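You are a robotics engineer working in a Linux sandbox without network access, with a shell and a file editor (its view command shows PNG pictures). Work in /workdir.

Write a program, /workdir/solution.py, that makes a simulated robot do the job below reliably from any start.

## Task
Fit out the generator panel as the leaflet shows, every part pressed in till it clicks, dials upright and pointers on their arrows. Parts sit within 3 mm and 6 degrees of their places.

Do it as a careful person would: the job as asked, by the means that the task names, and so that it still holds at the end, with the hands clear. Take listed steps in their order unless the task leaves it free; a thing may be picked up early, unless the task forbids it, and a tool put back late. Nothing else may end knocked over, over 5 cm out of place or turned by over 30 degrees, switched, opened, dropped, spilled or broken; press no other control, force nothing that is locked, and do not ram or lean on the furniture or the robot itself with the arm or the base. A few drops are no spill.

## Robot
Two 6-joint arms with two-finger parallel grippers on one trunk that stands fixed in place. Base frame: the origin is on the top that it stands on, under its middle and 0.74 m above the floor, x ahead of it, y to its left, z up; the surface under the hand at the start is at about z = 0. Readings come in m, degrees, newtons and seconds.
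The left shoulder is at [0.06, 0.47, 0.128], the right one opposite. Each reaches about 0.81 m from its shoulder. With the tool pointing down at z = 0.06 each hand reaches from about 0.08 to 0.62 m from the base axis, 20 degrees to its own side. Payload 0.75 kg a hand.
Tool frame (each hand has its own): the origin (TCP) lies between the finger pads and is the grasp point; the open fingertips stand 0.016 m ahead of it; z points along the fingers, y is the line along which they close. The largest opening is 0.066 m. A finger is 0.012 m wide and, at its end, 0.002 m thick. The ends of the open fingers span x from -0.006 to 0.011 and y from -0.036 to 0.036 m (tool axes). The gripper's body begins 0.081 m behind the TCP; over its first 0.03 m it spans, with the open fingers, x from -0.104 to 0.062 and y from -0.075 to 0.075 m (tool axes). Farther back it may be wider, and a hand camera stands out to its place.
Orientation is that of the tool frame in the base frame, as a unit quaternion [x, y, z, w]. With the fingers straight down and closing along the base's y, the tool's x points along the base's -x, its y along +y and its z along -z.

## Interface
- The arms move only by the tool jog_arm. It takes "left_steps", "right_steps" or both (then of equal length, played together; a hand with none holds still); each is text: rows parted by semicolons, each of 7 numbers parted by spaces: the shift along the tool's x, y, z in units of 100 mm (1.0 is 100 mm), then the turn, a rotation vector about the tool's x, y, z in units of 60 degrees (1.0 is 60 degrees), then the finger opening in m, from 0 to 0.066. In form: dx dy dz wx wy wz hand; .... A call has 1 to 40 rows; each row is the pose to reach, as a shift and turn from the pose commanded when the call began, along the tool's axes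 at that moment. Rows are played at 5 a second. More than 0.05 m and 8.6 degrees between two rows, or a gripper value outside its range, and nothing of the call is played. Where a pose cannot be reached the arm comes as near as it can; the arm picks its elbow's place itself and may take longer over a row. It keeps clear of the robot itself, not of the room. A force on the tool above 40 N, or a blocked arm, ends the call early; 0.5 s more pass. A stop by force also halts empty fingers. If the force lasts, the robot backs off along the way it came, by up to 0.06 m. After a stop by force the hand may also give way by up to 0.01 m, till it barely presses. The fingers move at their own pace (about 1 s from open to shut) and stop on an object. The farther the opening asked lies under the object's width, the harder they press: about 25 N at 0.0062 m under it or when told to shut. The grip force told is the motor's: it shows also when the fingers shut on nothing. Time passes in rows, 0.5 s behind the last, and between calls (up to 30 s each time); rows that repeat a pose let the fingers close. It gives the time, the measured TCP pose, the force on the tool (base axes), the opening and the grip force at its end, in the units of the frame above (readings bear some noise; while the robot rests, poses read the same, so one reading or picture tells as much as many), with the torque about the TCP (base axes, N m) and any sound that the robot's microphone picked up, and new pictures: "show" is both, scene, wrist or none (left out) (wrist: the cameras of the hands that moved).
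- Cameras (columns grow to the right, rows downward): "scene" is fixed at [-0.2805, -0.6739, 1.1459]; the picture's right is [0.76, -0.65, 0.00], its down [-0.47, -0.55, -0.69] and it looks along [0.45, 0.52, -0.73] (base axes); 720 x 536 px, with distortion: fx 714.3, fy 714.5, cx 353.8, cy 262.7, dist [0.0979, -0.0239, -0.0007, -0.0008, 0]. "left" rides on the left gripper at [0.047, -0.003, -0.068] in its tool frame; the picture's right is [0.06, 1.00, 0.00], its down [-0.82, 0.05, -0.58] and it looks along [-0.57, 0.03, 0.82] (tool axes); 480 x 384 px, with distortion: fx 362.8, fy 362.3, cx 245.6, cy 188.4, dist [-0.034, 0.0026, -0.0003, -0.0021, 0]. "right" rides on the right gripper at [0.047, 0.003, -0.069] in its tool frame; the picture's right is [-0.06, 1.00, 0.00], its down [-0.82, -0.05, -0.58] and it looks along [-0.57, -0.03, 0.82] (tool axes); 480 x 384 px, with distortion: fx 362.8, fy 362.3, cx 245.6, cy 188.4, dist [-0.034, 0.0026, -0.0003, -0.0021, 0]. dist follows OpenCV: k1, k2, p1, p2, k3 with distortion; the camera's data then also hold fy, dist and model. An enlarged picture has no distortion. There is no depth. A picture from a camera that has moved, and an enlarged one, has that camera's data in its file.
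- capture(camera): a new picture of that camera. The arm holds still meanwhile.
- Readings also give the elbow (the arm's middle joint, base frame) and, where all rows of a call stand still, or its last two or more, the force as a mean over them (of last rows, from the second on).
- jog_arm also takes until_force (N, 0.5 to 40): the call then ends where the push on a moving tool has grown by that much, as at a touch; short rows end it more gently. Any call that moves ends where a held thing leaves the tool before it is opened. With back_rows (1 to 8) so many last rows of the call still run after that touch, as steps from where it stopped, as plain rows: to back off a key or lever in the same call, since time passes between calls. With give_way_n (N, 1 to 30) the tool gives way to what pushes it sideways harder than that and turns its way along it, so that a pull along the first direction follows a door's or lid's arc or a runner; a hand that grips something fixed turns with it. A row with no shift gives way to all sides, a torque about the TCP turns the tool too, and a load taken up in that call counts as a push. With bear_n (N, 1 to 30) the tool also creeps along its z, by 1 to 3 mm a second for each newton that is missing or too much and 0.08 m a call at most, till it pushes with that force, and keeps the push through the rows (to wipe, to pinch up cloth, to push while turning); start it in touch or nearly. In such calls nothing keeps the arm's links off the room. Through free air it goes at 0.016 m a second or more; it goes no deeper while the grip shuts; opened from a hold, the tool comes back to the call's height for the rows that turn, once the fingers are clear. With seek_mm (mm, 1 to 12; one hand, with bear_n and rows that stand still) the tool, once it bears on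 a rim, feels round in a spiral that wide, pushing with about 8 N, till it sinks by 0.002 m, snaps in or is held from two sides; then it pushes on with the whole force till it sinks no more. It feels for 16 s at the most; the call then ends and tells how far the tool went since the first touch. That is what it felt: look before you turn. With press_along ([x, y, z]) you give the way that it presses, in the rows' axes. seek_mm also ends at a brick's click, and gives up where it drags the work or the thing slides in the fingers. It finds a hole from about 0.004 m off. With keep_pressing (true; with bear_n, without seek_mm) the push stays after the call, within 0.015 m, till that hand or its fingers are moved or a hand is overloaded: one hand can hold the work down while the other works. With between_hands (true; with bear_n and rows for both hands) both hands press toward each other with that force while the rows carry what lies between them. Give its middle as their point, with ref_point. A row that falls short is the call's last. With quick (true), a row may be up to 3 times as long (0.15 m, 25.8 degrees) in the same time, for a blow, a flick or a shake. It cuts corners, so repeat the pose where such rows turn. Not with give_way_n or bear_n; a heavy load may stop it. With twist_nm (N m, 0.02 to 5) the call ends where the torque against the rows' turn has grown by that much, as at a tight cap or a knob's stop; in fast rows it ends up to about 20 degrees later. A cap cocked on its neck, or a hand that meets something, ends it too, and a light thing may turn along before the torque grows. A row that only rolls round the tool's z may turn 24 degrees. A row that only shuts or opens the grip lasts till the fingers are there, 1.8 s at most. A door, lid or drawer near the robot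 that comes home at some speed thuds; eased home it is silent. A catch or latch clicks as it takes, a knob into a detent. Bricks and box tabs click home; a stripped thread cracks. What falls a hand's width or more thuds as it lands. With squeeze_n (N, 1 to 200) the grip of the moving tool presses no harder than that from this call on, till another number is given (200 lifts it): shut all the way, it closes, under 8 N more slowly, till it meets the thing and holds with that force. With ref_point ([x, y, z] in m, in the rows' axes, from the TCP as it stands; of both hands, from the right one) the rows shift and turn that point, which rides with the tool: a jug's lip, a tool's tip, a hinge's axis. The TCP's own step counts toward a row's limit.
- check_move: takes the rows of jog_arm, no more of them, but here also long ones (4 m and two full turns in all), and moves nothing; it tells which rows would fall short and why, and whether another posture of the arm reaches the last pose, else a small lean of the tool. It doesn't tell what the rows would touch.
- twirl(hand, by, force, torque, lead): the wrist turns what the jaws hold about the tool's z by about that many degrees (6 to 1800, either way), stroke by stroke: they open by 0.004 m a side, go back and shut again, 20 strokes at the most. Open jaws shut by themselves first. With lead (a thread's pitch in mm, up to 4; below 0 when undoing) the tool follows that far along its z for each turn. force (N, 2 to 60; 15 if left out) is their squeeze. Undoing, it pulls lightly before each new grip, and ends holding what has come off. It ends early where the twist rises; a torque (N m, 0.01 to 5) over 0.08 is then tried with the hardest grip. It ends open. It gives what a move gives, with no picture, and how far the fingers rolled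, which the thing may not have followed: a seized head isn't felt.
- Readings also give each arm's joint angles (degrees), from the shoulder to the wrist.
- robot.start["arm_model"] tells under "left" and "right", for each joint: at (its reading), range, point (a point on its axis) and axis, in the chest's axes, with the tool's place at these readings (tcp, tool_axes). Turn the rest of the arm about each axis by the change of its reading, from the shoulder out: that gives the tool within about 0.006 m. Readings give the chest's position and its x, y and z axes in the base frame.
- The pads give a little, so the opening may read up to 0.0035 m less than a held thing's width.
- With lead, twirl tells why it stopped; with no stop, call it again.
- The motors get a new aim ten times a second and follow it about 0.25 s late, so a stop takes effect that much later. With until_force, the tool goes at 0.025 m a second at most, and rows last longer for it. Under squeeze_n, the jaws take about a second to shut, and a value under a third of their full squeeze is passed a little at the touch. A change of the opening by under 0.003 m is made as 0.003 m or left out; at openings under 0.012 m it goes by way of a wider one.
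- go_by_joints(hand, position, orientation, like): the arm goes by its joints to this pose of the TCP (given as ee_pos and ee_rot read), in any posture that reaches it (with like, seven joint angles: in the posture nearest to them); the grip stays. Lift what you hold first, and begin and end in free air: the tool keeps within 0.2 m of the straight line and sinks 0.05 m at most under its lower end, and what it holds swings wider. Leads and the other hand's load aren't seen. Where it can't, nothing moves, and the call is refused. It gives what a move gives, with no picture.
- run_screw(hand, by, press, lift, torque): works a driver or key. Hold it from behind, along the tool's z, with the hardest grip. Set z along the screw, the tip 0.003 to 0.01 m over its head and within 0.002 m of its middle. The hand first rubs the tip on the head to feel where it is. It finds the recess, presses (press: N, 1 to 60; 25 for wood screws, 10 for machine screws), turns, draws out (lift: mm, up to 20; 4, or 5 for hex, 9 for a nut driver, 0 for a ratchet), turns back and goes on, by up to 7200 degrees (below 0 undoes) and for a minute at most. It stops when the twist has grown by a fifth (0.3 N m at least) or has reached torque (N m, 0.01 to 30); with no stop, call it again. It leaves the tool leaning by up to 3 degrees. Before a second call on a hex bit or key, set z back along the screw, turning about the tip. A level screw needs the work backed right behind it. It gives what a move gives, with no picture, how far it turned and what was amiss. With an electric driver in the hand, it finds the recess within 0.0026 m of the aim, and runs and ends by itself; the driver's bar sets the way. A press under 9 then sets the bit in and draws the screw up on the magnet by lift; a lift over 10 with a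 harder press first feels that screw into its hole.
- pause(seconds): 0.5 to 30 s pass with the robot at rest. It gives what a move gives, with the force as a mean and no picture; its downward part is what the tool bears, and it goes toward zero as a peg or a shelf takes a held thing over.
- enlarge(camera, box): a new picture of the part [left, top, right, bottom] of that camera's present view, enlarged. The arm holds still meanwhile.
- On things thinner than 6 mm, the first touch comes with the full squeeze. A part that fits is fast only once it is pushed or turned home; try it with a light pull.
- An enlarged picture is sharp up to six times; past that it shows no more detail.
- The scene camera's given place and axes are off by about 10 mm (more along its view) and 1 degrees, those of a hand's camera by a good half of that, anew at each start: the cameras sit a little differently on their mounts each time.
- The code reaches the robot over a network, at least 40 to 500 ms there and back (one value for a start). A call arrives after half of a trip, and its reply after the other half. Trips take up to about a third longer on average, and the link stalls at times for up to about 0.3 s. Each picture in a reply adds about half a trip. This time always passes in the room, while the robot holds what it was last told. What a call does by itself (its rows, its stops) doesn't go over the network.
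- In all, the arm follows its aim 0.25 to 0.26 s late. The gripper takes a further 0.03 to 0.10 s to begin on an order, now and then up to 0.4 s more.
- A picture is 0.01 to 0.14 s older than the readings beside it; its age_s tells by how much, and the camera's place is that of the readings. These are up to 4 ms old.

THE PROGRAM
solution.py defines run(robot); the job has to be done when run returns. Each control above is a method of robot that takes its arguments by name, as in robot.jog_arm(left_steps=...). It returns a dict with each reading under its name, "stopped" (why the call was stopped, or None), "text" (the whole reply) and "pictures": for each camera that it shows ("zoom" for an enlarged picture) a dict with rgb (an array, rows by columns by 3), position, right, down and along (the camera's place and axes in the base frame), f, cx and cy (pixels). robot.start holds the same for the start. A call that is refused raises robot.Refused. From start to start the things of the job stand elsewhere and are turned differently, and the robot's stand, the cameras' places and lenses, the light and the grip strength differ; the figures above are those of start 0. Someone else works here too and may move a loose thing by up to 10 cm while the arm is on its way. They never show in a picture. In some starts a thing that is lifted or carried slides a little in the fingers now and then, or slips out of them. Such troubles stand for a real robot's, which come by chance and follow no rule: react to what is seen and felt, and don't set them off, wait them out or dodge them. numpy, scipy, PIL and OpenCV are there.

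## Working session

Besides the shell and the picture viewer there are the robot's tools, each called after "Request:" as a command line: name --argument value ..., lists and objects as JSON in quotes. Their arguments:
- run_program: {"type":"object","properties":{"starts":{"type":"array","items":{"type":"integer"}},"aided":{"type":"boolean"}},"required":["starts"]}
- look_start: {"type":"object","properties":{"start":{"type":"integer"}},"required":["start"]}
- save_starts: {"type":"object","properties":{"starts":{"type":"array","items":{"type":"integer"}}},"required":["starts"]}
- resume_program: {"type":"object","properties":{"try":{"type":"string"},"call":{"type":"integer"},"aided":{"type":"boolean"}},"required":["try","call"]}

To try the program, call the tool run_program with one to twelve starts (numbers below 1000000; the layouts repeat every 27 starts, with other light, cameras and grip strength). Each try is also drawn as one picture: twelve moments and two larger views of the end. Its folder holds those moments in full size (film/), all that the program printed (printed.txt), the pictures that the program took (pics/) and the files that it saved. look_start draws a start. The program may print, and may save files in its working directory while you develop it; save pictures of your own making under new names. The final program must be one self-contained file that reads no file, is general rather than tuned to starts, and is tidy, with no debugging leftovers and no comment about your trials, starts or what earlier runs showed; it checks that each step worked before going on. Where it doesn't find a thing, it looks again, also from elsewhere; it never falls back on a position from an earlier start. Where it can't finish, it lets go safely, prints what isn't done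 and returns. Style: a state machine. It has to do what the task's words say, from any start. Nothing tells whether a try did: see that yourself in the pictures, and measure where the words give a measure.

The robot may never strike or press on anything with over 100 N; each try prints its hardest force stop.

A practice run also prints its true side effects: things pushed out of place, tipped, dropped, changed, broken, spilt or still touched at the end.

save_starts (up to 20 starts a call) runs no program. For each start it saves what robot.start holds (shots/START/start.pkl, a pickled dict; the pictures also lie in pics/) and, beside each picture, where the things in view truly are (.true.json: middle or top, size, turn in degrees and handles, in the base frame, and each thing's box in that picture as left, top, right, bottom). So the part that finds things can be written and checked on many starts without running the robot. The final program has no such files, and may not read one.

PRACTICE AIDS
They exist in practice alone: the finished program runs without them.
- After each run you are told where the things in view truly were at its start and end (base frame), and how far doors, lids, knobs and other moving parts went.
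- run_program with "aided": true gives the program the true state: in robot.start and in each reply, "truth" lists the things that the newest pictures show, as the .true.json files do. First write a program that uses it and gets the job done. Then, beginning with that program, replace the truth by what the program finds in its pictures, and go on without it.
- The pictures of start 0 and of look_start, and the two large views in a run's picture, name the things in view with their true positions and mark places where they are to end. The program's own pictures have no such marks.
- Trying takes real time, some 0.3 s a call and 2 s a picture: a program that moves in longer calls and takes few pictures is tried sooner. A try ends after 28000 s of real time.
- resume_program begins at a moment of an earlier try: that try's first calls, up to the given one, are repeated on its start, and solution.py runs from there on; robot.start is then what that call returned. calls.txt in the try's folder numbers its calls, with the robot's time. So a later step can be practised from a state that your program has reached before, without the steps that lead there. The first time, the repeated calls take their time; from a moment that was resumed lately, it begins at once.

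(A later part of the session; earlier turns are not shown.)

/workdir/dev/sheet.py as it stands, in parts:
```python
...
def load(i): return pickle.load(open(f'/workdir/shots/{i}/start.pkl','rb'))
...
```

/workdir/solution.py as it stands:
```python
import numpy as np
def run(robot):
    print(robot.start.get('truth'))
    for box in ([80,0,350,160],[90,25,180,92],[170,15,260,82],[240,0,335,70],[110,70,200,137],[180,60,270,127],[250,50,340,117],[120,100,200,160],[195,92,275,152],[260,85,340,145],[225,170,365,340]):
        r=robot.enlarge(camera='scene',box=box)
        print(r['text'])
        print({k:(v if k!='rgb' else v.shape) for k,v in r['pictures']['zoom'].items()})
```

```bash
cd /workdir; ls -R runs/004_start2 | head -50; head -c 3000 runs/004_start2/printed.txt; cat runs/004_start2/calls.txt; python3 -c "
import cv2,numpy as np,glob
f=sorted(glob.glob('runs/004_start2/pics/*zoom*.png'));print(f)
ims=[cv2.resize(cv2.imread(x),(720,540)) for x in f[1:10]]
cv2.imwrite('v/leaf.jpg',np.vstack([np.hstack(ims[i:i+3]) for i in (0,3,6)]))
"
```

```text
runs/004_start2:
calls.txt
film
film.png
pics
printed.txt
solution.py

runs/004_start2/film:
00_0s.png
01_0s.png
02_0s.png
03_0s.png
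04_0s.png
05_0s.png
06_2s.png
07_2s.png
08_2s.png
09_2s.png
10_2s.png
11_2s.png

runs/004_start2/pics:
000_left.json
000_left.png
000_right.json
000_right.png
000_scene.json
000_scene.png
001_zoom.json
001_zoom.png
002_zoom.json
002_zoom.png
003_zoom.json
003_zoom.png
004_zoom.json
004_zoom.png
005_zoom.json
005_zoom.png
006_zoom.json
006_zoom.png
007_zoom.json
007_zoom.png
008_zoom.json
008_zoom.png
009_zoom.json
009_zoom.png
010_zoom.json
010_zoom.png
011_zoom.json
[{'name': 'generator panel', 'centre': [0.249, 0.115, 0.033], 'size': [0.32, 0.21, 0.066], 'yaw': -11.0, 'tilt': 0, 'foot_top_z': [0.0, 0.066]}, {'name': 'square speed meter', 'centre': [0.516, 0.499, 0.02], 'size': [0.048, 0.048, 0.039], 'yaw': -96.0, 'tilt': 0, 'foot_top_z': [0.0, 0.039]}, {'name': 'round oil gauge', 'centre': [0.499, -0.071, 0.02], 'size': [0.052, 0.052, 0.039], 'yaw': -116.0, 'tilt': 0, 'foot_top_z': [0.0, 0.039]}, {'name': 'alarm buzzer', 'centre': [0.203, 0.282, 0.017], 'size': [0.03, 0.03, 0.033], 'yaw': 107.0, 'tilt': 0, 'foot_top_z': [0.0, 0.033]}, {'name': 'red mushroom button', 'centre': [0.093, -0.1, 0.024], 'size': [0.04, 0.04, 0.048], 'yaw': -126.0, 'tilt': 0, 'foot_top_z': [0.0, 0.048]}, {'name': 'panel bulb', 'centre': [0.393, 0.505, 0.007], 'size': [0.013, 0.013, 0.024], 'yaw': -96.0, 'tilt': 90, 'foot_top_z': [0.0, 0.013]}, {'name': 'panel bulb', 'centre': [0.323, -0.066, 0.007], 'size': [0.013, 0.013, 0.024], 'yaw': 65.0, 'tilt': 90, 'foot_top_z': [0.0, 0.013]}, {'name': 'panel bulb', 'centre': [0.238, 0.386, 0.007], 'size': [0.013, 0.013, 0.024], 'yaw': -126.0, 'tilt': 90, 'foot_top_z': [0.0, 0.013]}, {'name': 'panel bulb', 'centre': [0.157, -0.097, 0.007], 'size': [0.013, 0.013, 0.024], 'yaw': 147.0, 'tilt': 90, 'foot_top_z': [0.0, 0.013]}, {'name': 'white lamp lens', 'centre':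 [0.47, 0.028, 0.014], 'size': [0.028, 0.028, 0.029], 'yaw': 30.0, 'tilt': 0, 'foot_top_z': [0.0, 0.029]}, {'name': 'green lamp lens', 'centre': [0.288, 0.385, 0.014], 'size': [0.028, 0.028, 0.029], 'yaw': -161.0, 'tilt': 0, 'foot_top_z': [0.0, 0.029]}, {'name': 'orange lamp lens', 'centre': [0.369, -0.067, 0.014], 'size': [0.028, 0.028, 0.029], 'yaw': 18.0, 'tilt': 0, 'foot_top_z': [0.0, 0.029]}, {'name': 'red lamp lens', 'centre': [0.135, 0.318, 0.014], 'size': [0.028, 0.028, 0.029], 'yaw': -166.0, 'tilt': 0, 'foot_top_z': [0.0, 0.029]}, {'name': 'blue push button', 'centre': [0.431, -0.095, 0.013], 'size': [0.027, 0.027, 0.033], 'yaw': -83.0, 'tilt': 83, 'foot_top_z': [-0.003, 0.028]}, {'name': 'green push button', 'centre': [0.372, 0.427, 0.013], 'size': [0.027, 0.027, 0.033], 'yaw': -68.0, 'tilt': 83, 'foot_top_z': [-0.003, 0.028]}, {'name': 'red push button', 'centre': [0.581, -0.054, 0.013], 'size': [0.027, 0.027, 0.033], 'yaw': 142.0, 'tilt': 83, 'foot_top_z': [-0.003, 0.028]}]
2.73 times; it has an f, cx and cy of its own
{'position': array([0.0117, 0.0341, 1.1718]), 'right': array([-0.1478, -0.989 ,  0.    ]), 'down': array([-0.9762,  0.1459, -0.1606]), 'along': array([ 0.1588, -0.0237, -0.987 ]), 'f': 1554.8, 'cx': 729.8, 'cy': 738.6, 'age_s': 0.067, 'rgb': (540, 720, 3)}
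8.19 times; it has an f, cx and cy of its own
{'position': array([0.0117, 0.0341, 1.1718]), 'right': array([-0.1478, -0.989 ,  0.    ]), 'down': array([-0.9762,  0.1459, -0.1606]), 'along': array([ 0.1588, -0.0237, -0.987 ]), 'f': 4663.0, 'cx': 2105.5, 'cy': 1900.1, 'age_s': 0.058, 'rgb': (540, 720, 3)}
8.15 times; it has an f, cx and cy of its own
{'positio1 0.1 s enlarge
2 0.3 s enlarge
3 0.5 s enlarge
4 0.7 s enlarge
5 0.9 s enlarge
6 1.1 s enlarge
7 1.3 s enlarge
8 1.5 s enlarge
9 1.7 s enlarge
10 1.9 s enlarge
11 2.1 s enlarge
['runs/004_start2/pics/001_zoom.png', 'runs/004_start2/pics/002_zoom.png', 'runs/004_start2/pics/003_zoom.png', 'runs/004_start2/pics/004_zoom.png', 'runs/004_start2/pics/005_zoom.png', 'runs/004_start2/pics/006_zoom.png', 'runs/004_start2/pics/007_zoom.png', 'runs/004_start2/pics/008_zoom.png', 'runs/004_start2/pics/009_zoom.png', 'runs/004_start2/pics/010_zoom.png', 'runs/004_start2/pics/011_zoom.png']
```

View /workdir/v/leaf.jpg

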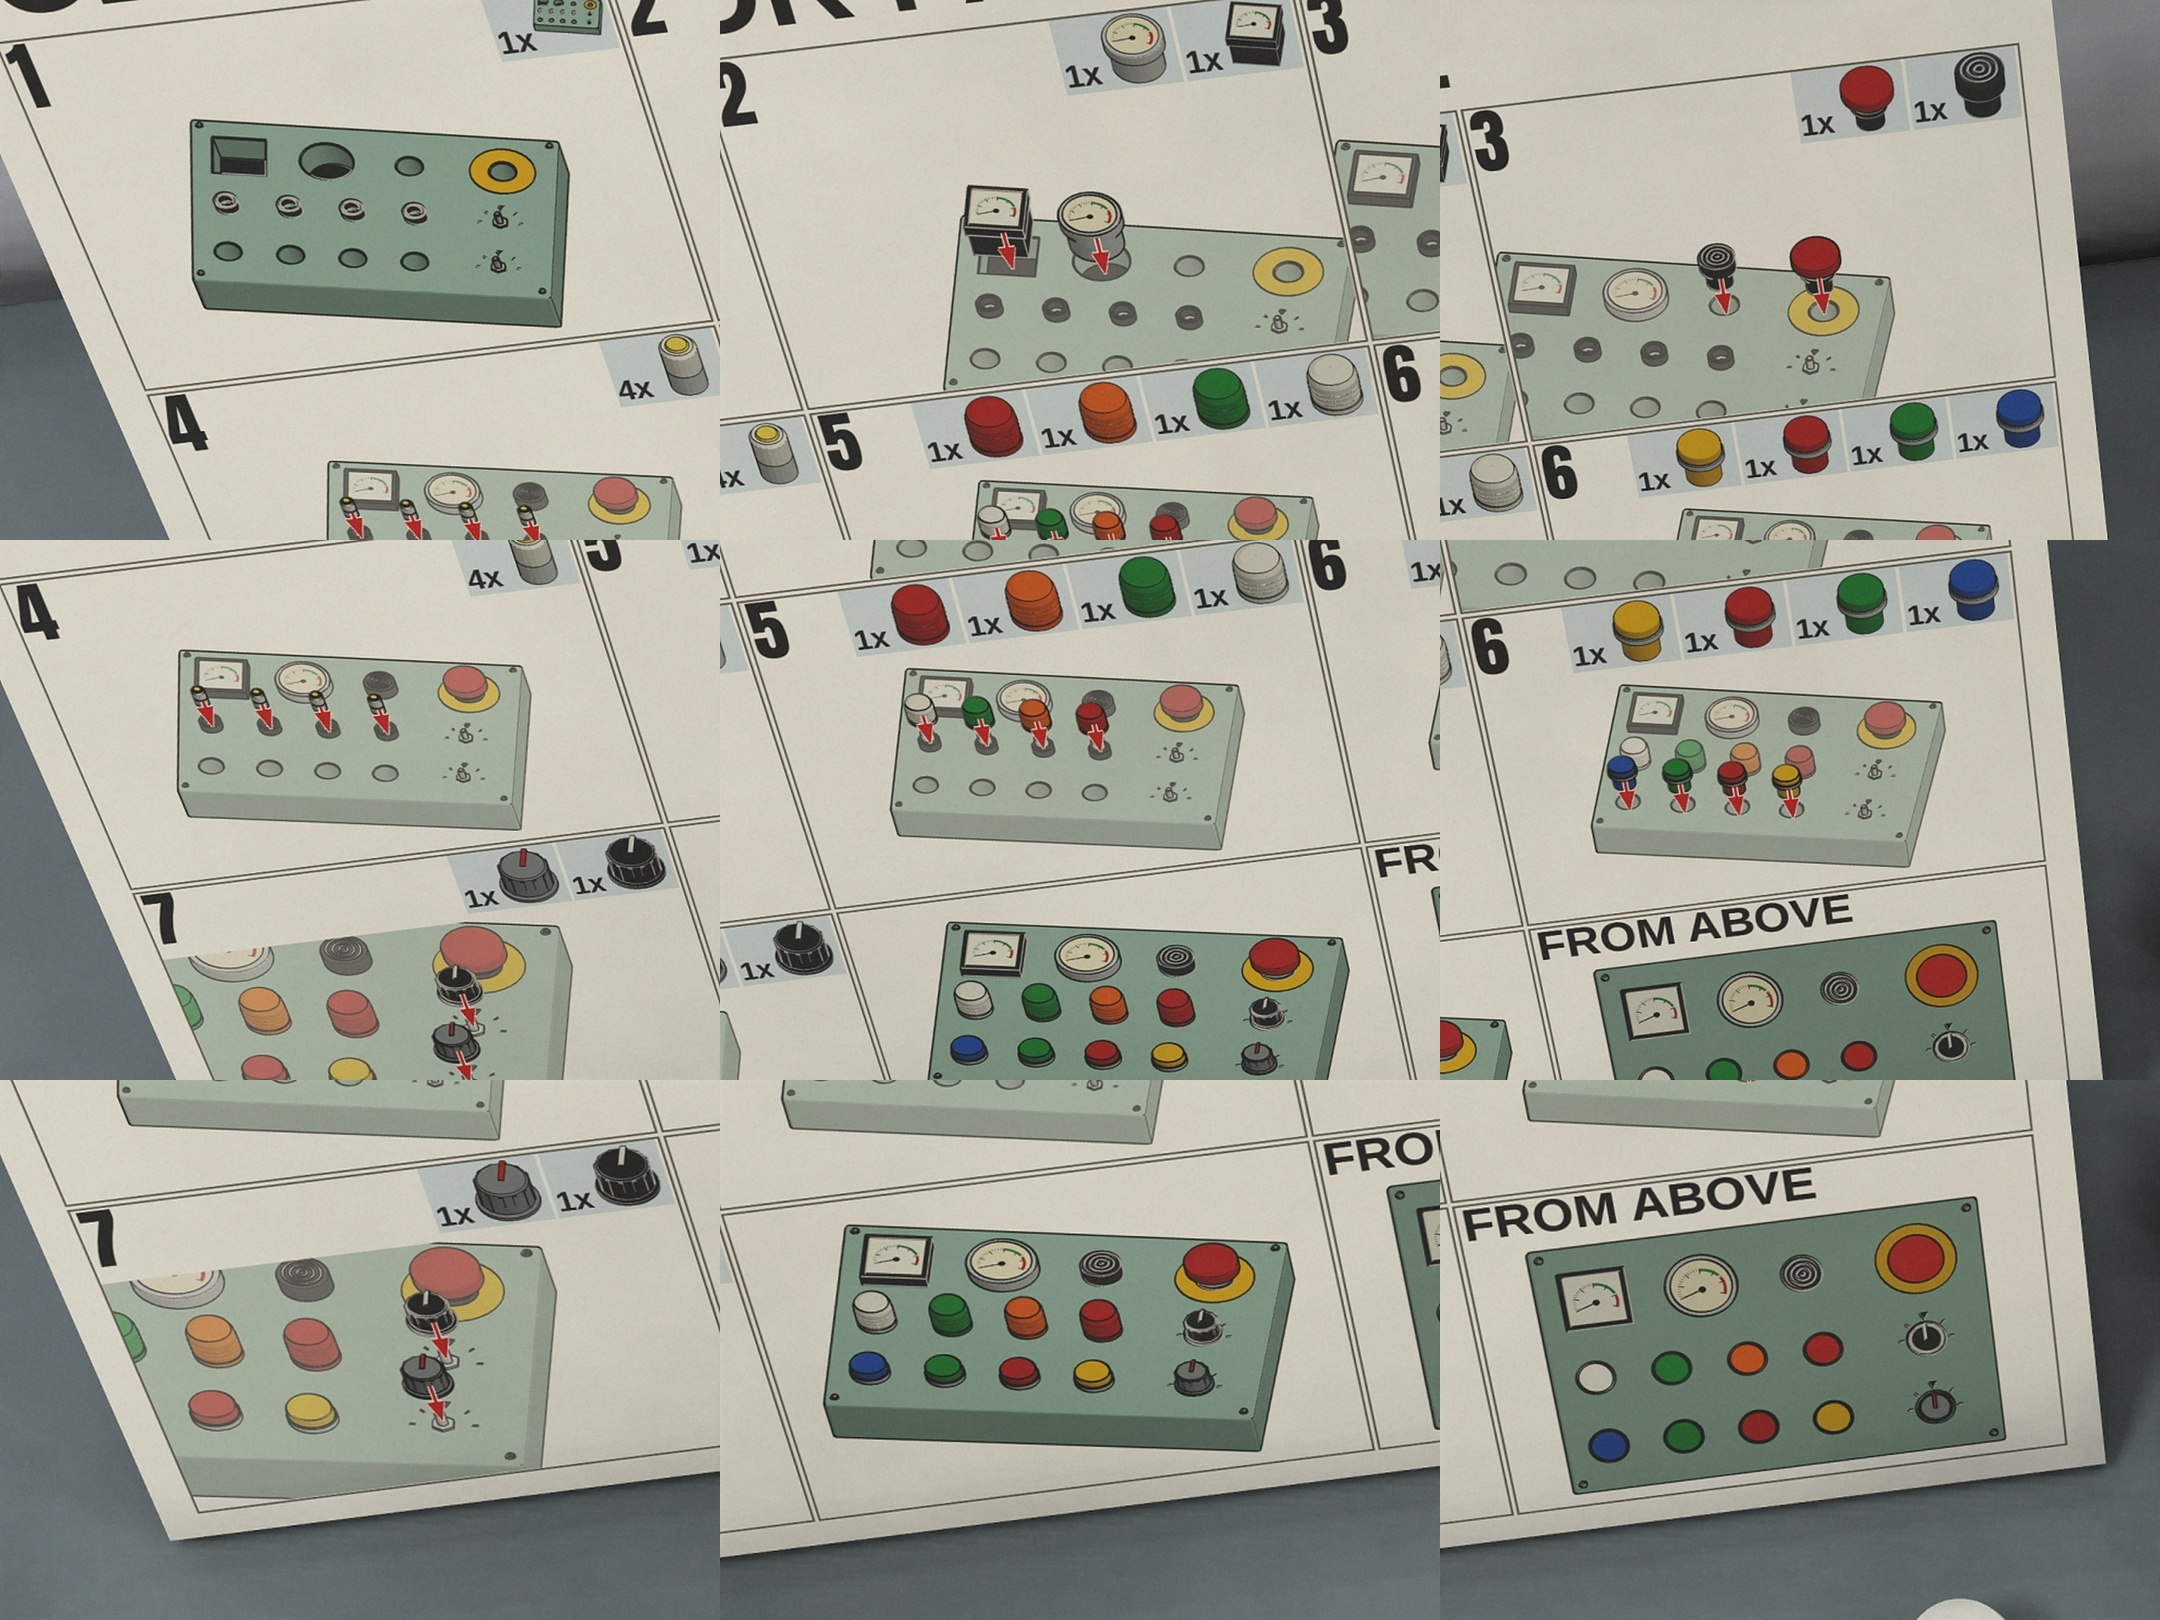

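View /workdir/runs/004_start2/pics/011_zoom.png

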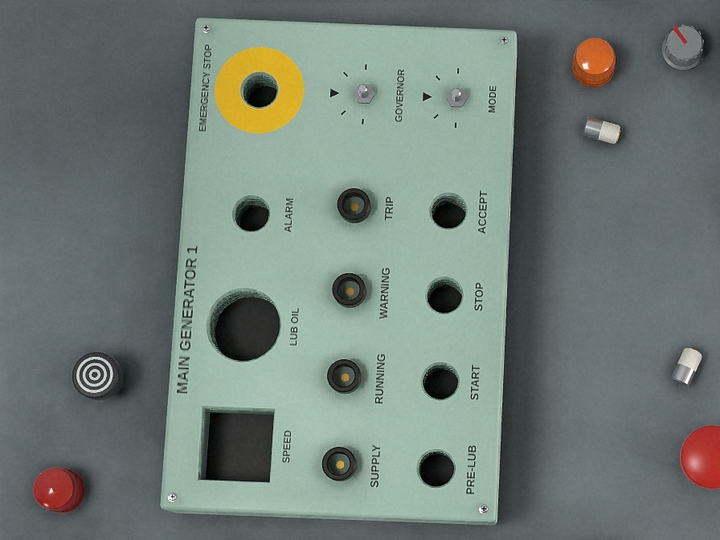

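View /workdir/v/sheet12.jpg

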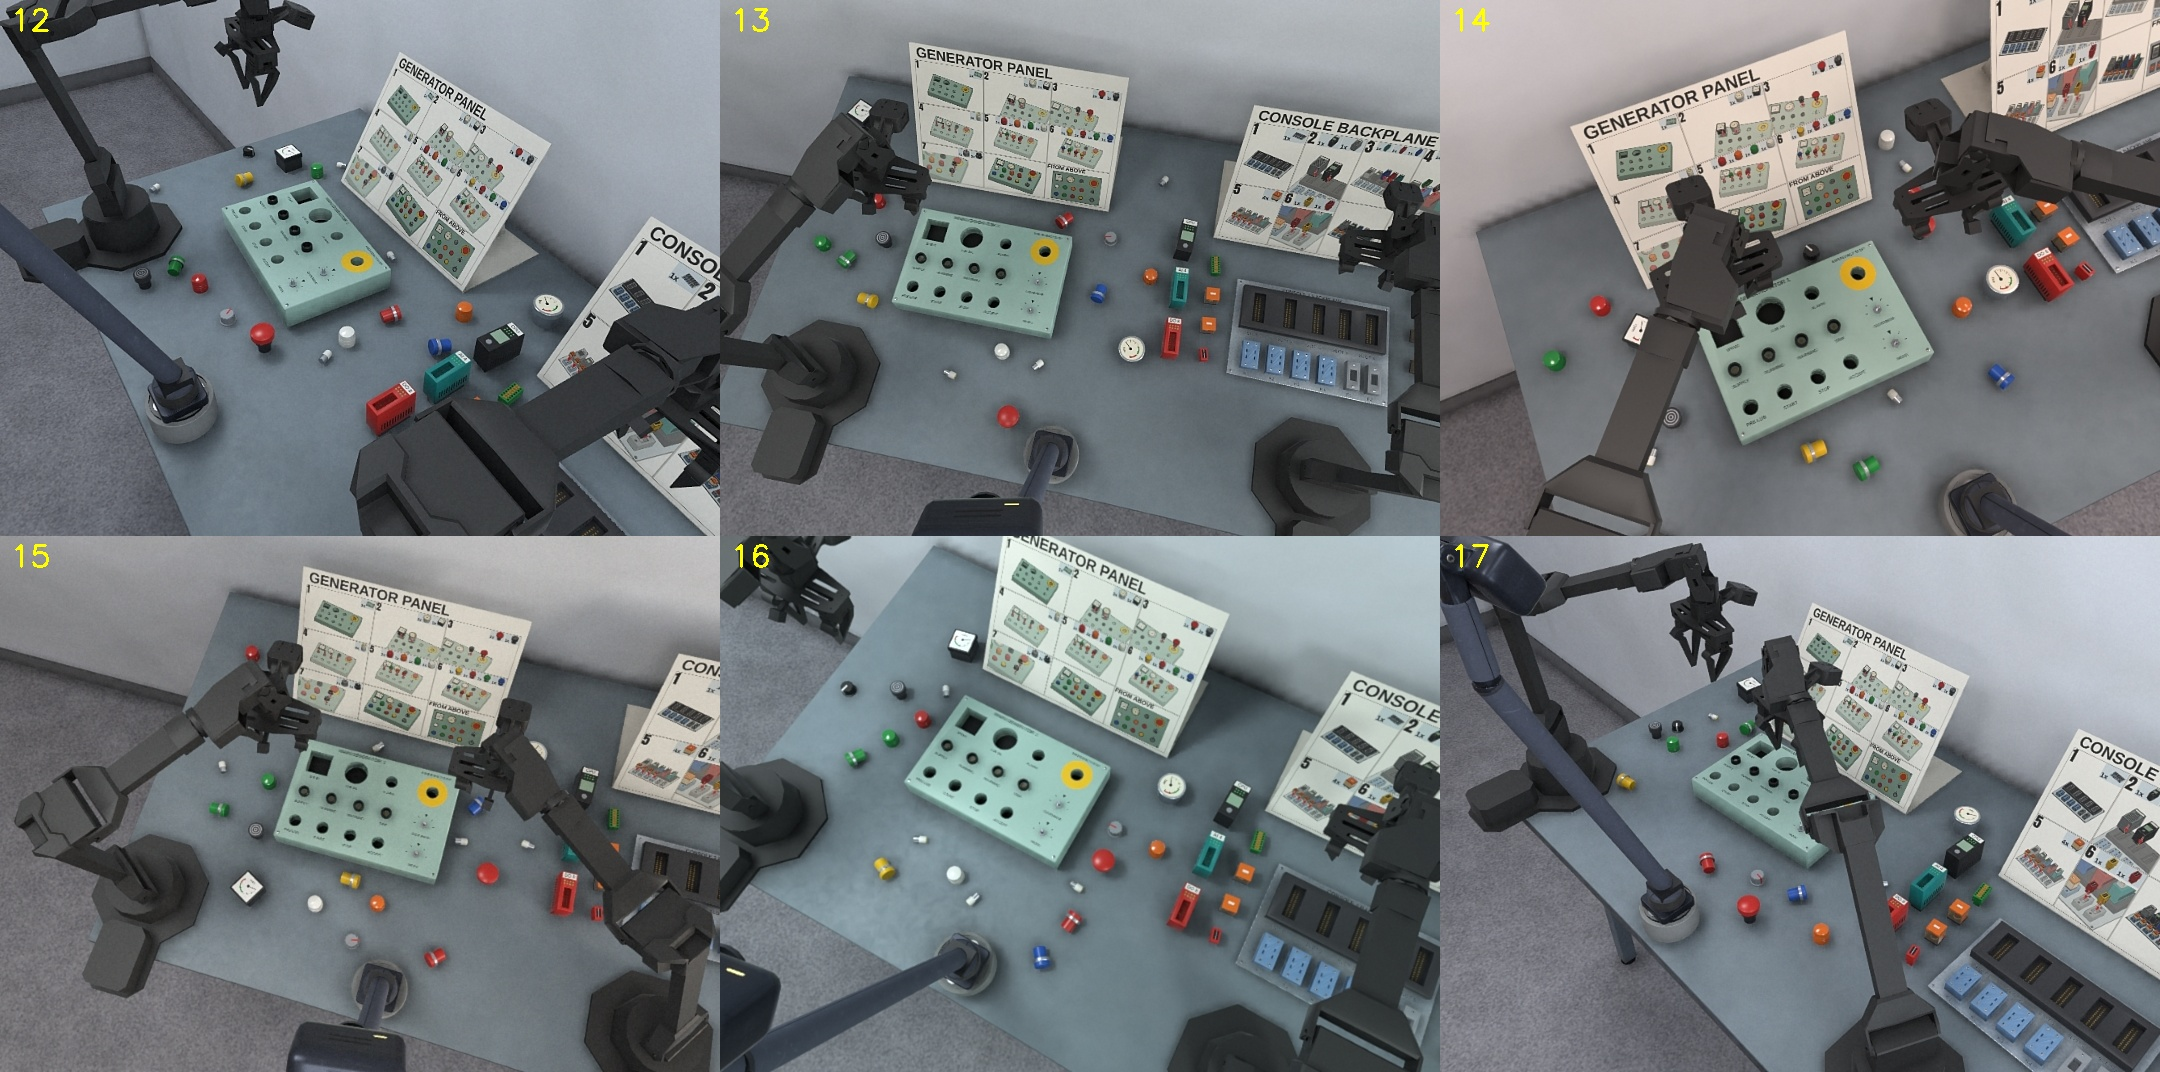

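View /workdir/runs/004_start2/film.png

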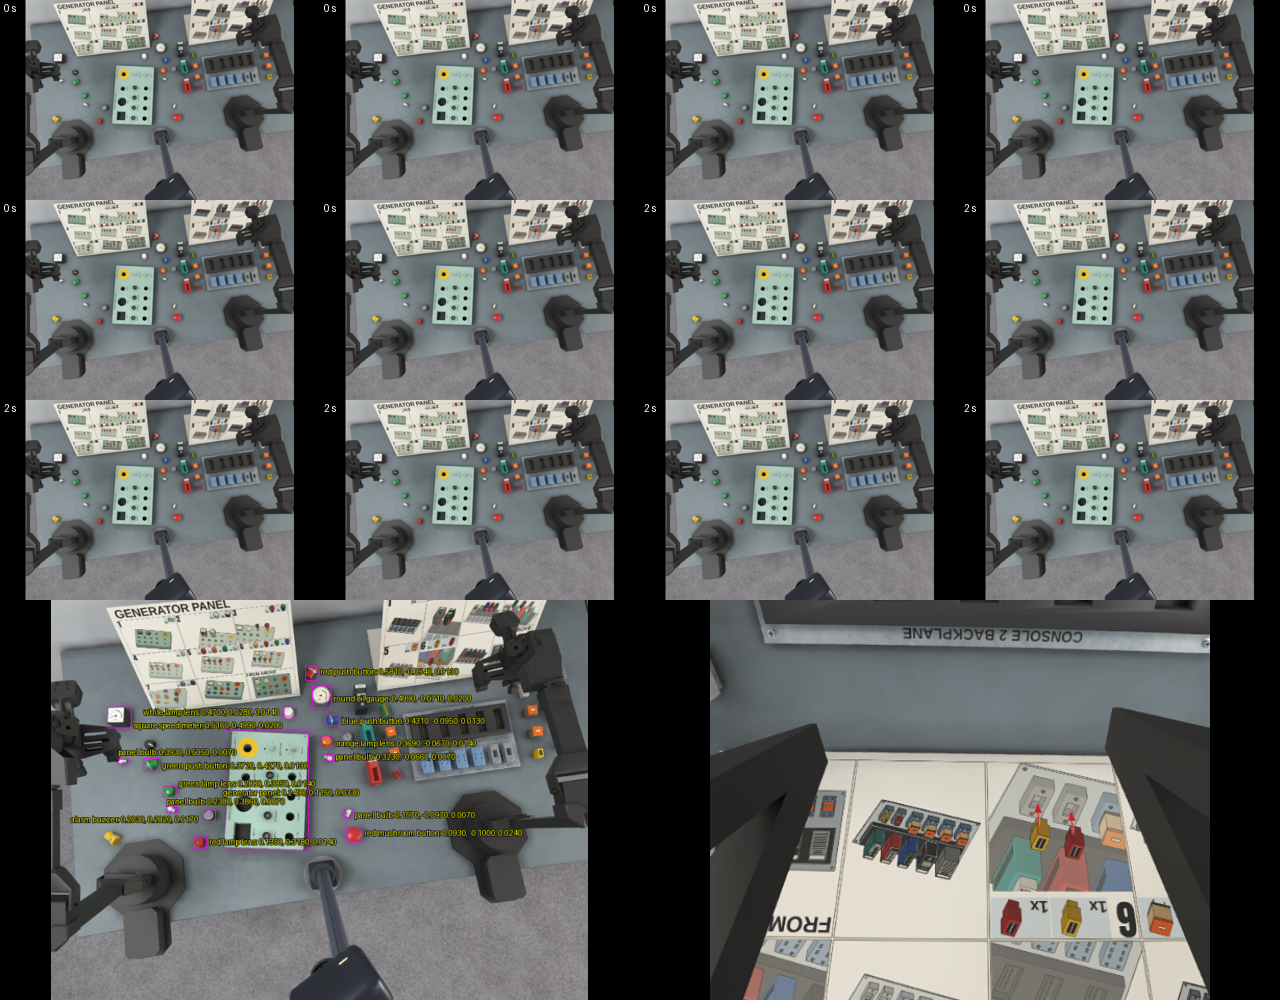

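```bash
cd /workdir; cat > dev/stat.py <<'E'
import json,collections,numpy as np,pickle,cv2
D=collections.defaultdict(list)
img=np.full((1000,1100,3),255,np.uint8)
def px(p): return int(700-p[1]*1000),int(850-p[0]*1000)
for i in range(27):
    seen={}
    for c in ('scene','left','right'):
        for t in json.load(open(f'shots/{i}/pics/000_{c}.true.json'))['things']:
            seen[(t['name'],tuple(t['centre']))]=t
    for t in seen.values(): D[t['name']].append((i,t))
for n,l in D.items():
    C=np.array([t['centre'] for _,t in l])
    print(n,len(l),l[0][1]['size'],collections.Counter(t['tilt'] for _,t in l),C.min(0),C.max(0), [k for k in l[0][1] if k not in('name','centre','size','yaw','tilt','foot_top_z','box')])
    col=(0,0,255) if ('push' in n) else (255,0,0) if 'bulb' in n else (0,0,0) if ('lens' in n or 'meter' in n or 'gauge' in n or 'buzz' in n or 'mush' in n or 'knob' in n) else (0,200,0)
    for c in C: cv2.circle(img,px(c),3,col,-1)
for s in (.47,-.47):
    cv2.circle(img,px((.06,s)),590,(0,150,150),1);cv2.circle(img,px((.06,s)),90,(0,150,150),1)
cv2.circle(img,px((0,0)),50,(0,0,0),1)
for x in np.arange(0,.71,.1): cv2.putText(img,'%.1f'%x,(5,px((x,0))[1]),0,.5,(0,0,0))
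for y in np.arange(-.3,.71,.1): cv2.putText(img,'%.1f'%y,(px((0,y))[0],990),0,.5,(0,0,0))
cv2.imwrite('v/dist.png',img)
E
python3 dev/stat.py
```

```text
generator panel 27 [0.32, 0.21, 0.066] Counter({0: 27}) [0.24  0.062 0.033] [0.347 0.218 0.033] []
square speed meter 27 [0.048, 0.048, 0.039] Counter({0: 27}) [0.089 0.276 0.02 ] [0.631 0.57  0.02 ] []
round oil gauge 27 [0.052, 0.052, 0.039] Counter({0: 27}) [ 0.221 -0.234  0.02 ] [ 0.604 -0.071  0.02 ] []
alarm buzzer 27 [0.03, 0.03, 0.033] Counter({0: 27}) [0.043 0.282 0.017] [0.58  0.488 0.017] []
red mushroom button 27 [0.04, 0.04, 0.048] Counter({0: 27}) [ 0.048 -0.197  0.024] [0.461 0.093 0.024] []
panel bulb 107 [0.013, 0.013, 0.024] Counter({90: 107}) [ 0.055 -0.235  0.007] [0.614 0.585 0.007] []
white lamp lens 26 [0.028, 0.028, 0.029] Counter({0: 26}) [ 0.117 -0.237  0.014] [0.61  0.159 0.014] []
green lamp lens 27 [0.028, 0.028, 0.029] Counter({0: 27}) [0.081 0.15  0.014] [0.552 0.561 0.014] []
orange lamp lens 27 [0.028, 0.028, 0.029] Counter({0: 27}) [ 0.01  -0.213  0.014] [0.621 0.094 0.014] []
red lamp lens 27 [0.028, 0.028, 0.029] Counter({0: 27}) [0.035 0.149 0.014] [0.603 0.487 0.014] []
blue push button 27 [0.027, 0.027, 0.033] Counter({83: 27}) [ 0.069 -0.204  0.013] [0.511 0.182 0.013] []
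green push button 27 [0.027, 0.027, 0.033] Counter({83: 27}) [0.104 0.109 0.013] [0.569 0.5   0.013] []
red push button 26 [0.027, 0.027, 0.033] Counter({83: 26}) [ 0.029 -0.228  0.013] [0.581 0.078 0.013] []
yellow push button 3 [0.027, 0.027, 0.033] Counter({83: 3}) [0.143 0.335 0.013] [0.41  0.359 0.013] []
```

View /workdir/v/dist.png

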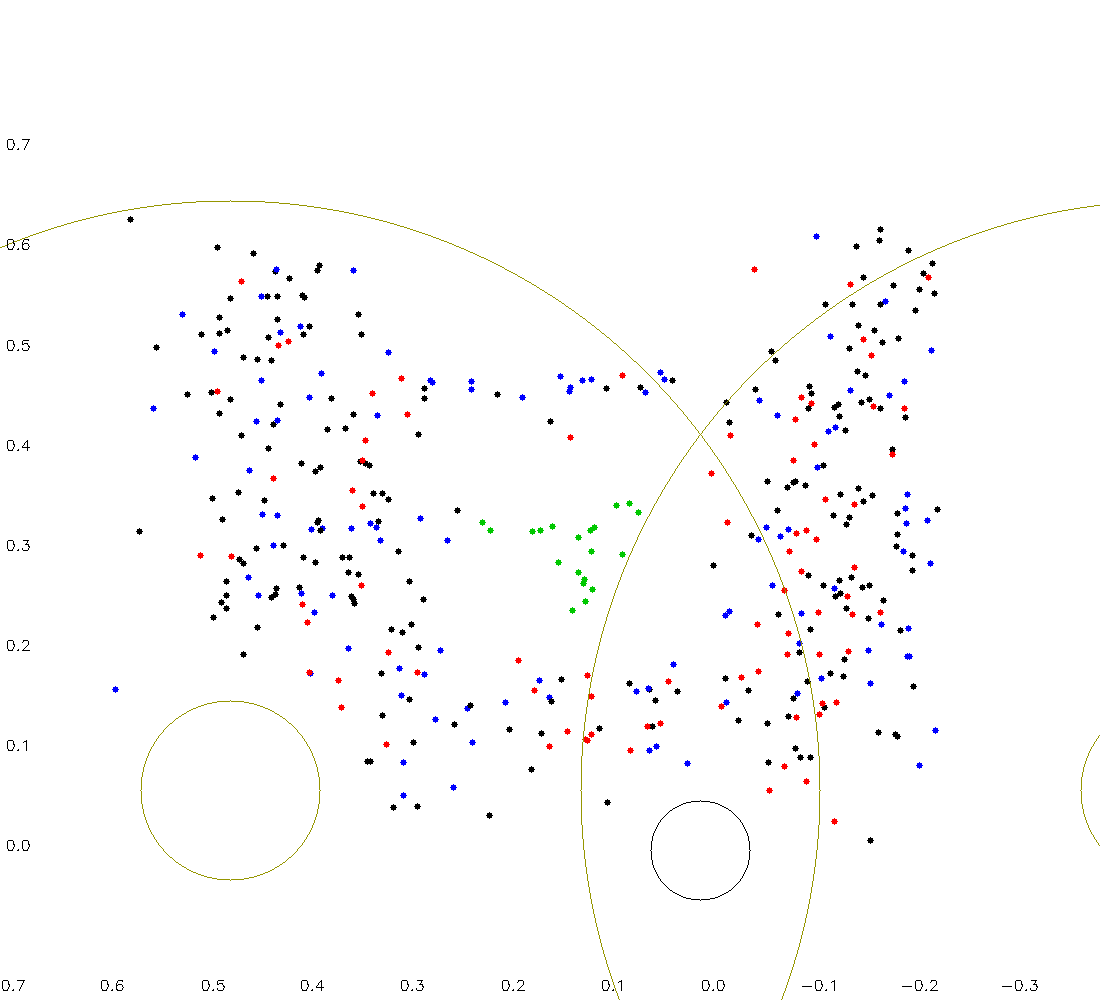

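```bash
cd /workdir
cat > dev/lib0.py <<'E'
import numpy as np, pickle, time
from scipy.spatial.transform import Rotation as Rot
def pose(r,h):
    T=np.eye(4); T[:3,:3]=Rot.from_quat(r[h+'_ee_rot']).as_matrix(); T[:3,3]=r[h+'_ee_pos']; return T
def down(p,yaw=0,lean=0):
    T=np.eye(4); T[:3,:3]=(Rot.from_euler('z',yaw,degrees=True)*Rot.from_euler('y',180+lean,degrees=True)).as_matrix(); T[:3,3]=p; return T
class A:
    def __init__(s,robot):
        s.r=robot; s.last=robot.start; s.open={'left':.066,'right':.066}; s.log=[]
    def rows(s,h,T,hold=1,step=.03,ang=7):
        D=np.linalg.inv(pose(s.last,h))@T
        t=D[:3,3]; w=Rot.from_matrix(D[:3,:3]).as_rotvec(degrees=True)
        n=int(max(1,np.ceil(np.linalg.norm(t)/step),np.ceil(np.linalg.norm(w)/ang)))
        return ';'.join(' '.join('%.5f'%x for x in [*(t*min(1,i/n)*10),*(w*min(1,i/n)/60),s.open[h]]) for i in range(1,n+1+hold))
    def go(s,h,T,hold=1,step=.03,**k):
        t0=time.time()
        r=s.r.jog_arm(**{h+'_steps':s.rows(h,T,hold,step)},**k); s.last=r
        P=pose(r,h); e=P[:3,3]-T[:3,3]; a=Rot.from_matrix(P[:3,:3]@T[:3,:3].T).as_rotvec(degrees=True)
        print(h,'t',r['time_s'],'err',np.round(e*1000,1),np.round(a,2),'F',r[h+'_ft_force'],r['stopped'],'real %.1f'%(time.time()-t0))
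        s.log.append(r); return r
E
cat dev/lib0.py > solution.py; cat >> solution.py <<'E'
def run(robot):
    a=A(robot)
    a.go('right',down([.30,-.25,.30]))
    r=a.go('left',down([.30,.15,.22]),show='wrist'); print(r['text'])
    r=a.go('left',down([.30,.15,.22])); print(r['text'])
    r=a.go('left',down([.30,.15,.22]))
    r=a.go('right',down([.30,-.20,.30],90,-55),show='wrist')
    r=a.go('right',down([.30,-.15,.30],90,-55),show='both')
    a.open['left']=0.0
    r=a.go('left',down([.30,.15,.22]),hold=5,show='wrist'); print(r['text'])
    t0=time.time(); robot.capture(camera='right'); print(time.time()-t0)
    t0=time.time(); robot.enlarge(camera='right',box=[120,96,360,288]); print(time.time()-t0)
    a.open['left']=0.013
    r=a.go('left',down([.30,.15,.22],90),hold=5,show='wrist')
    robot.capture(camera='right')
    r=a.go('left',down([.30,.15,.22],-90),hold=5,show='wrist')
    robot.capture(camera='right')
    print(robot.check_move(left_steps='0 0 0 0 0 0 0.02; 5 0 0 0 0 0 0.02')['text'])
    pickle.dump(a.log,open('log.pkl','wb'))
E
```

```text
(no output)
```

Request:
run_program --starts '[12]'

```text
start 12: the program ran to its end; ended at 25 s after 14 calls; force stops 0; side effects: none; picture: runs/005_start12/film.png
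truly, at the start (base frame, m): generator panel middle [0.328, 0.218, 0.033], turned -94.0 degrees; square speed meter middle [0.456, 0.513, 0.02], turned 91.0 degrees; round oil gauge middle [0.604, -0.156, 0.02], turned -141.0 degrees; alarm buzzer middle [0.043, 0.307, 0.017], turned 21.0 degrees; red mushroom button middle [0.161, 0.051, 0.024], turned 56.0 degrees; panel bulb middle [0.161, 0.585, 0.007], turned -156.0 degrees; panel bulb middle [0.47, 0.118, 0.007], turned -98.0 degrees; panel bulb middle [0.554, 0.439, 0.007], turned -53.0 degrees; panel bulb middle [0.235, -0.025, 0.007], turned -156.0 degrees; white lamp lens middle [0.285, -0.013, 0.014], turned 33.0 degrees; green lamp lens middle [0.491, 0.443, 0.014], turned -39.0 degrees; orange lamp lens middle [0.49, -0.075, 0.014], turned -122.0 degrees; red lamp lens middle [0.126, 0.246, 0.014], turned 1.0 degrees; blue push button middle [0.406, -0.114, 0.013], turned -18.0 degrees; green push button middle [0.106, 0.314, 0.013], turned -128.0 degrees; red push button middle [0.377, -0.011, 0.013], turned 165.0 degrees
truly, at the end (base frame, m): generator panel middle [0.328, 0.218, 0.033], turned -94.0 degrees; square speed meter middle [0.456, 0.513, 0.02], turned 91.0 degrees; round oil gauge middle [0.604, -0.156, 0.02], turned -141.0 degrees; alarm buzzer middle [0.043, 0.307, 0.017], turned 21.0 degrees; red mushroom button middle [0.161, 0.051, 0.024], turned 56.0 degrees; panel bulb middle [0.161, 0.585, 0.007], turned -156.0 degrees; panel bulb middle [0.47, 0.118, 0.007], turned -98.0 degrees; panel bulb middle [0.554, 0.439, 0.007], turned -53.0 degrees; panel bulb middle [0.235, -0.025, 0.007], turned -156.0 degrees; white lamp lens middle [0.285, -0.013, 0.014], turned 33.0 degrees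; green lamp lens middle [0.491, 0.443, 0.014], turned -39.0 degrees; orange lamp lens middle [0.49, -0.075, 0.014], turned -122.0 degrees; red lamp lens middle [0.126, 0.246, 0.014], turned 1.0 degrees; blue push button middle [0.406, -0.114, 0.013], turned -18.0 degrees; green push button middle [0.106, 0.314, 0.013], turned -128.0 degrees; red push button middle [0.377, -0.011, 0.013], turned 165.0 degrees
2.1, -0.5, 103.3, 42.9]
right_elbow: [0.0829, -0.4489, 0.4321]
left joints allow a turn about the tool's z of: [220.0, -120.0]
chest position: [-0.0, -0.0001, 0.128]
chest axes: [[1.0, 0.0, 0.0], [0.0, 1.0, 0.0], [0.0, 0.0, 1.0]]
left t 6.0 err [-0.2  0.1 -0.5] [ 0.23 -0.34 -0.23] F [-7.2, 11.6, -6.0] None real 1.2
time_s: 6.0
left_ee_pos: [0.2998, 0.1501, 0.2195]
left_ee_rot: [0.002, 1.0, 0.002, 0.003]
left_ft_force: [-7.2, 11.6, -6.0]
left_moment: [0.2, 0.23, 0.01]
left_opening: 0.066
left_gripper_force: 0.1
left_joint angles: [53.3, 7.8, 0.0, 81.8, -0.3, 90.4, 53.0]
left_elbow: [0.1201, 0.3899, 0.4171]
right_ee_pos: [0.2987, -0.2514, 0.3012]
right_ee_rot: [0.003, 1.0, -0.003, 0.003]
right_ft_force: [-5.5, -6.3, -6.2]
right_moment: [0.13, -0.08, 0.06]
right_opening: 0.066
right_gripper_force: 0.0
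right_joint angles: [42.8, -5.3, 0.0, 82.0, -0.5, 103.3, 42.9]
right_elbow: [0.0829, -0.4489, 0.4321]
left joints allow a turn about the tool's z of: [220.0, -120.0]
chest position: [-0.0, -0.0001, 0.128]
chest axes: [[1.0, 0.0, 0.0], [0.0, 1.0, 0.0], [0.0, 0.0, 1.0]]
left t 6.9 err [-0.2 -1.1 -0.4] [-0.23  0.11  0.23] F [-6.7, 7.3, -4.4] None real 1.6
right t 10.7 err [0.7 2.5 2.4] [-0.2  -0.8   0.31] F [-0.5, 1.8, 3.5] None real 4.3
right t 11.9 err [-1.6 -2.1 -5.2] [-0.17  0.9   0.2 ] F [-7.3, -7.5, -6.2] None real 2.6
left t 13.8 err [ 1.1 -1.1  0.2] [-0.23  0.    0.23] F [-7.2, 9.4, -5.2] None real 2.2
time_s: 13.8
left_ee_pos: [0.3011, 0.1489, 0.2202]
left_ee_rot: [-0.002, 1.0, -0.002, 0.0]
left_ft_force: [-7.2, 9.4, -5.2]
left_mean force: [-6.66, 8.63, -5.01]
left_moment: [-0.25, -0.14, 0.06]
left_opening: 0.0
left_gripper_force: 20.4
left_joint angles: [53.1, 8.0, 0.0, 81.4, 0.1, 90.4, 53.2]
left_elbow: [0.1211, 0.389, 0.417]
right_ee_pos: [0.2985, -0.1519, 0.2954]
right_ee_rot: [-0.626, 0.629, 0.331, 0.321]
right_ft_force: [-6.5, -6.3, -4.5]
right_mean force: [-7.34, -6.63, -5.25]
right_moment: [-0.03, 0.18, 0.18]
right_opening: 0.066
right_gripper_force: 0.1
right_joint angles: [32.7, -13.7, 0.0, 108.1, 52.1, 61.6, -73.2]
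right_elbow: [0.0491, -0.4769, 0.434]
left joints allow a turn about the tool's z of: [220.0, -120.0]
chest position: [-0.0, -0.0001, 0.128]
chest axes: [[1.0, 0.0, 0.0], [0.0, 1.0, 0.0], [0.0, 0.0, 1.0]]
0.6393704414367676
0.6121532917022705
left t 18.2 err [ 1.6 -0.3  0.1] [-0.    0.   -0.49] F [-5.5, 6.1, -4.5] None real 4.1
left t 25.1 err [ 0.4 -1.1 -1.4] [ 0.32 -0.16  0.65] F [4.1, -4.8, 4.4] None real 5.3
every row is in reach
```

```bash
cd /workdir; d=$(ls -d runs/*start12 | tail -1); echo $d; cat $d/printed.txt; ls $d $d/pics
```

```text
runs/005_start12
right t 2.6 err [-1.6 -1.9  0.8] [-0.34 -0.23 -0.34] F [-7.6, -8.8, -10.6] None real 2.8
left t 4.9 err [-2.4  3.1  0.5] [ 0.46  0.   -0.11] F [-8.5, 11.4, -5.0] None real 3.4
time_s: 4.9
left_ee_pos: [0.2976, 0.1531, 0.2205]
left_ee_rot: [0.001, 1.0, 0.004, 0.0]
left_ft_force: [-8.5, 11.4, -5.0]
left_moment: [0.24, 0.26, -0.03]
left_opening: 0.066
left_gripper_force: 0.1
left_joint angles: [53.3, 7.4, 0.0, 82.2, -0.3, 90.9, 53.0]
left_elbow: [0.1179, 0.3922, 0.418]
right_ee_pos: [0.2985, -0.2515, 0.3012]
right_ee_rot: [0.003, 1.0, -0.003, 0.003]
right_ft_force: [-6.4, -6.5, -7.8]
right_moment: [0.15, -0.06, 0.05]
right_opening: 0.066
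right_gripper_force: 0.2
right_joint angles: [42.8, -5.3, 0.0, 82.1, -0.5, 103.3, 42.9]
right_elbow: [0.0829, -0.4489, 0.4321]
left joints allow a turn about the tool's z of: [220.0, -120.0]
chest position: [-0.0, -0.0001, 0.128]
chest axes: [[1.0, 0.0, 0.0], [0.0, 1.0, 0.0], [0.0, 0.0, 1.0]]
left t 6.0 err [-0.2  0.1 -0.5] [ 0.23 -0.34 -0.23] F [-7.2, 11.6, -6.0] None real 1.2
time_s: 6.0
left_ee_pos: [0.2998, 0.1501, 0.2195]
left_ee_rot: [0.002, 1.0, 0.002, 0.003]
left_ft_force: [-7.2, 11.6, -6.0]
left_moment: [0.2, 0.23, 0.01]
left_opening: 0.066
left_gripper_force: 0.1
left_joint angles: [53.3, 7.8, 0.0, 81.8, -0.3, 90.4, 53.0]
left_elbow: [0.1201, 0.3899, 0.4171]
right_ee_pos: [0.2987, -0.2514, 0.3012]
right_ee_rot: [0.003, 1.0, -0.003, 0.003]
right_ft_force: [-5.5, -6.3, -6.2]
right_moment: [0.13, -0.08, 0.06]
right_opening: 0.066
right_gripper_force: 0.0
right_joint angles: [42.8, -5.3, 0.0, 82.0, -0.5, 103.3, 42.9]
right_elbow: [0.0829, -0.4489, 0.4321]
left joints allow a turn about the tool's z of: [220.0, -120.0]
chest position: [-0.0, -0.0001, 0.128]
chest axes: [[1.0, 0.0, 0.0], [0.0, 1.0, 0.0], [0.0, 0.0, 1.0]]
left t 6.9 err [-0.2 -1.1 -0.4] [-0.23  0.11  0.23] F [-6.7, 7.3, -4.4] None real 1.6
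right t 10.7 err [0.7 2.5 2.4] [-0.2  -0.8   0.31] F [-0.5, 1.8, 3.5] None real 4.3
right t 11.9 err [-1.6 -2.1 -5.2] [-0.17  0.9   0.2 ] F [-7.3, -7.5, -6.2] None real 2.6
left t 13.8 err [ 1.1 -1.1  0.2] [-0.23  0.    0.23] F [-7.2, 9.4, -5.2] None real 2.2
time_s: 13.8
left_ee_pos: [0.3011, 0.1489, 0.2202]
left_ee_rot: [-0.002, 1.0, -0.002, 0.0]
left_ft_force: [-7.2, 9.4, -5.2]
left_mean force: [-6.66, 8.63, -5.01]
left_moment: [-0.25, -0.14, 0.06]
left_opening: 0.0
left_gripper_force: 20.4
left_joint angles: [53.1, 8.0, 0.0, 81.4, 0.1, 90.4, 53.2]
left_elbow: [0.1211, 0.389, 0.417]
right_ee_pos: [0.2985, -0.1519, 0.2954]
right_ee_rot: [-0.626, 0.629, 0.331, 0.321]
right_ft_force: [-6.5, -6.3, -4.5]
right_mean force: [-7.34, -6.63, -5.25]
right_moment: [-0.03, 0.18, 0.18]
right_opening: 0.066
right_gripper_force: 0.1
right_joint angles: [32.7, -13.7, 0.0, 108.1, 52.1, 61.6, -73.2]
right_elbow: [0.0491, -0.4769, 0.434]
left joints allow a turn about the tool's z of: [220.0, -120.0]
chest position: [-0.0, -0.0001, 0.128]
chest axes: [[1.0, 0.0, 0.0], [0.0, 1.0, 0.0], [0.0, 0.0, 1.0]]
0.6393704414367676
0.6121532917022705
left t 18.2 err [ 1.6 -0.3  0.1] [-0.    0.   -0.49] F [-5.5, 6.1, -4.5] None real 4.1
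left t 25.1 err [ 0.4 -1.1 -1.4] [ 0.32 -0.16  0.65] F [4.1, -4.8, 4.4] None real 5.3
every row is in reach
runs/005_start12:
calls.txt
film
film.png
log.pkl
pics
printed.txt
solution.py

runs/005_start12/pics:
000_left.json
000_left.png
000_right.json
000_right.png
000_scene.json
000_scene.png
002_left.json
002_left.png
006_right.json
006_right.png
007_right.json
007_right.png
007_scene.json
007_scene.png
008_left.json
008_left.png
009_right.json
009_right.png
010_zoom.json
010_zoom.png
011_left.json
011_left.png
013_right.json
013_right.png
014_left.json
014_left.png
016_right.json
016_right.png
```

```bash
cd /workdir; cat > dev/mont.py <<'E'
import sys,cv2,numpy as np,os
def mont(ims,cols,w=480,h=384,labels=None):
    out=[]
    for k,im in enumerate(ims):
        s=min(w/im.shape[1],h/im.shape[0]); r=cv2.resize(im,None,fx=s,fy=s,interpolation=cv2.INTER_AREA if s<1 else cv2.INTER_CUBIC)
        c=np.zeros((h,w,3),np.uint8); c[:min(h,r.shape[0]),:min(w,r.shape[1])]=r[:h,:w]
        if labels: cv2.putText(c,str(labels[k]),(3,15),0,.5,(0,255,255),1)
        out.append(c)
    while len(out)%cols: out.append(np.zeros((h,w,3),np.uint8))
    return np.vstack([np.hstack(out[i:i+cols]) for i in range(0,len(out),cols)])
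if __name__=='__main__':
    cols=int(sys.argv[1]); w=int(sys.argv[2]); fs=sys.argv[3:]
    cv2.imwrite('/workdir/v/m.jpg',mont([cv2.imread(f) for f in fs],cols,w,int(w*.8),[os.path.basename(f) for f in fs]),[cv2.IMWRITE_JPEG_QUALITY,90])
E
cd runs/005_start12/pics; python3 /workdir/dev/mont.py 3 600 002_left.png 008_left.png 011_left.png 009_right.png 013_right.png 016_right.png 010_zoom.png 007_scene.png 014_left.png
```

```text
(no output)
```

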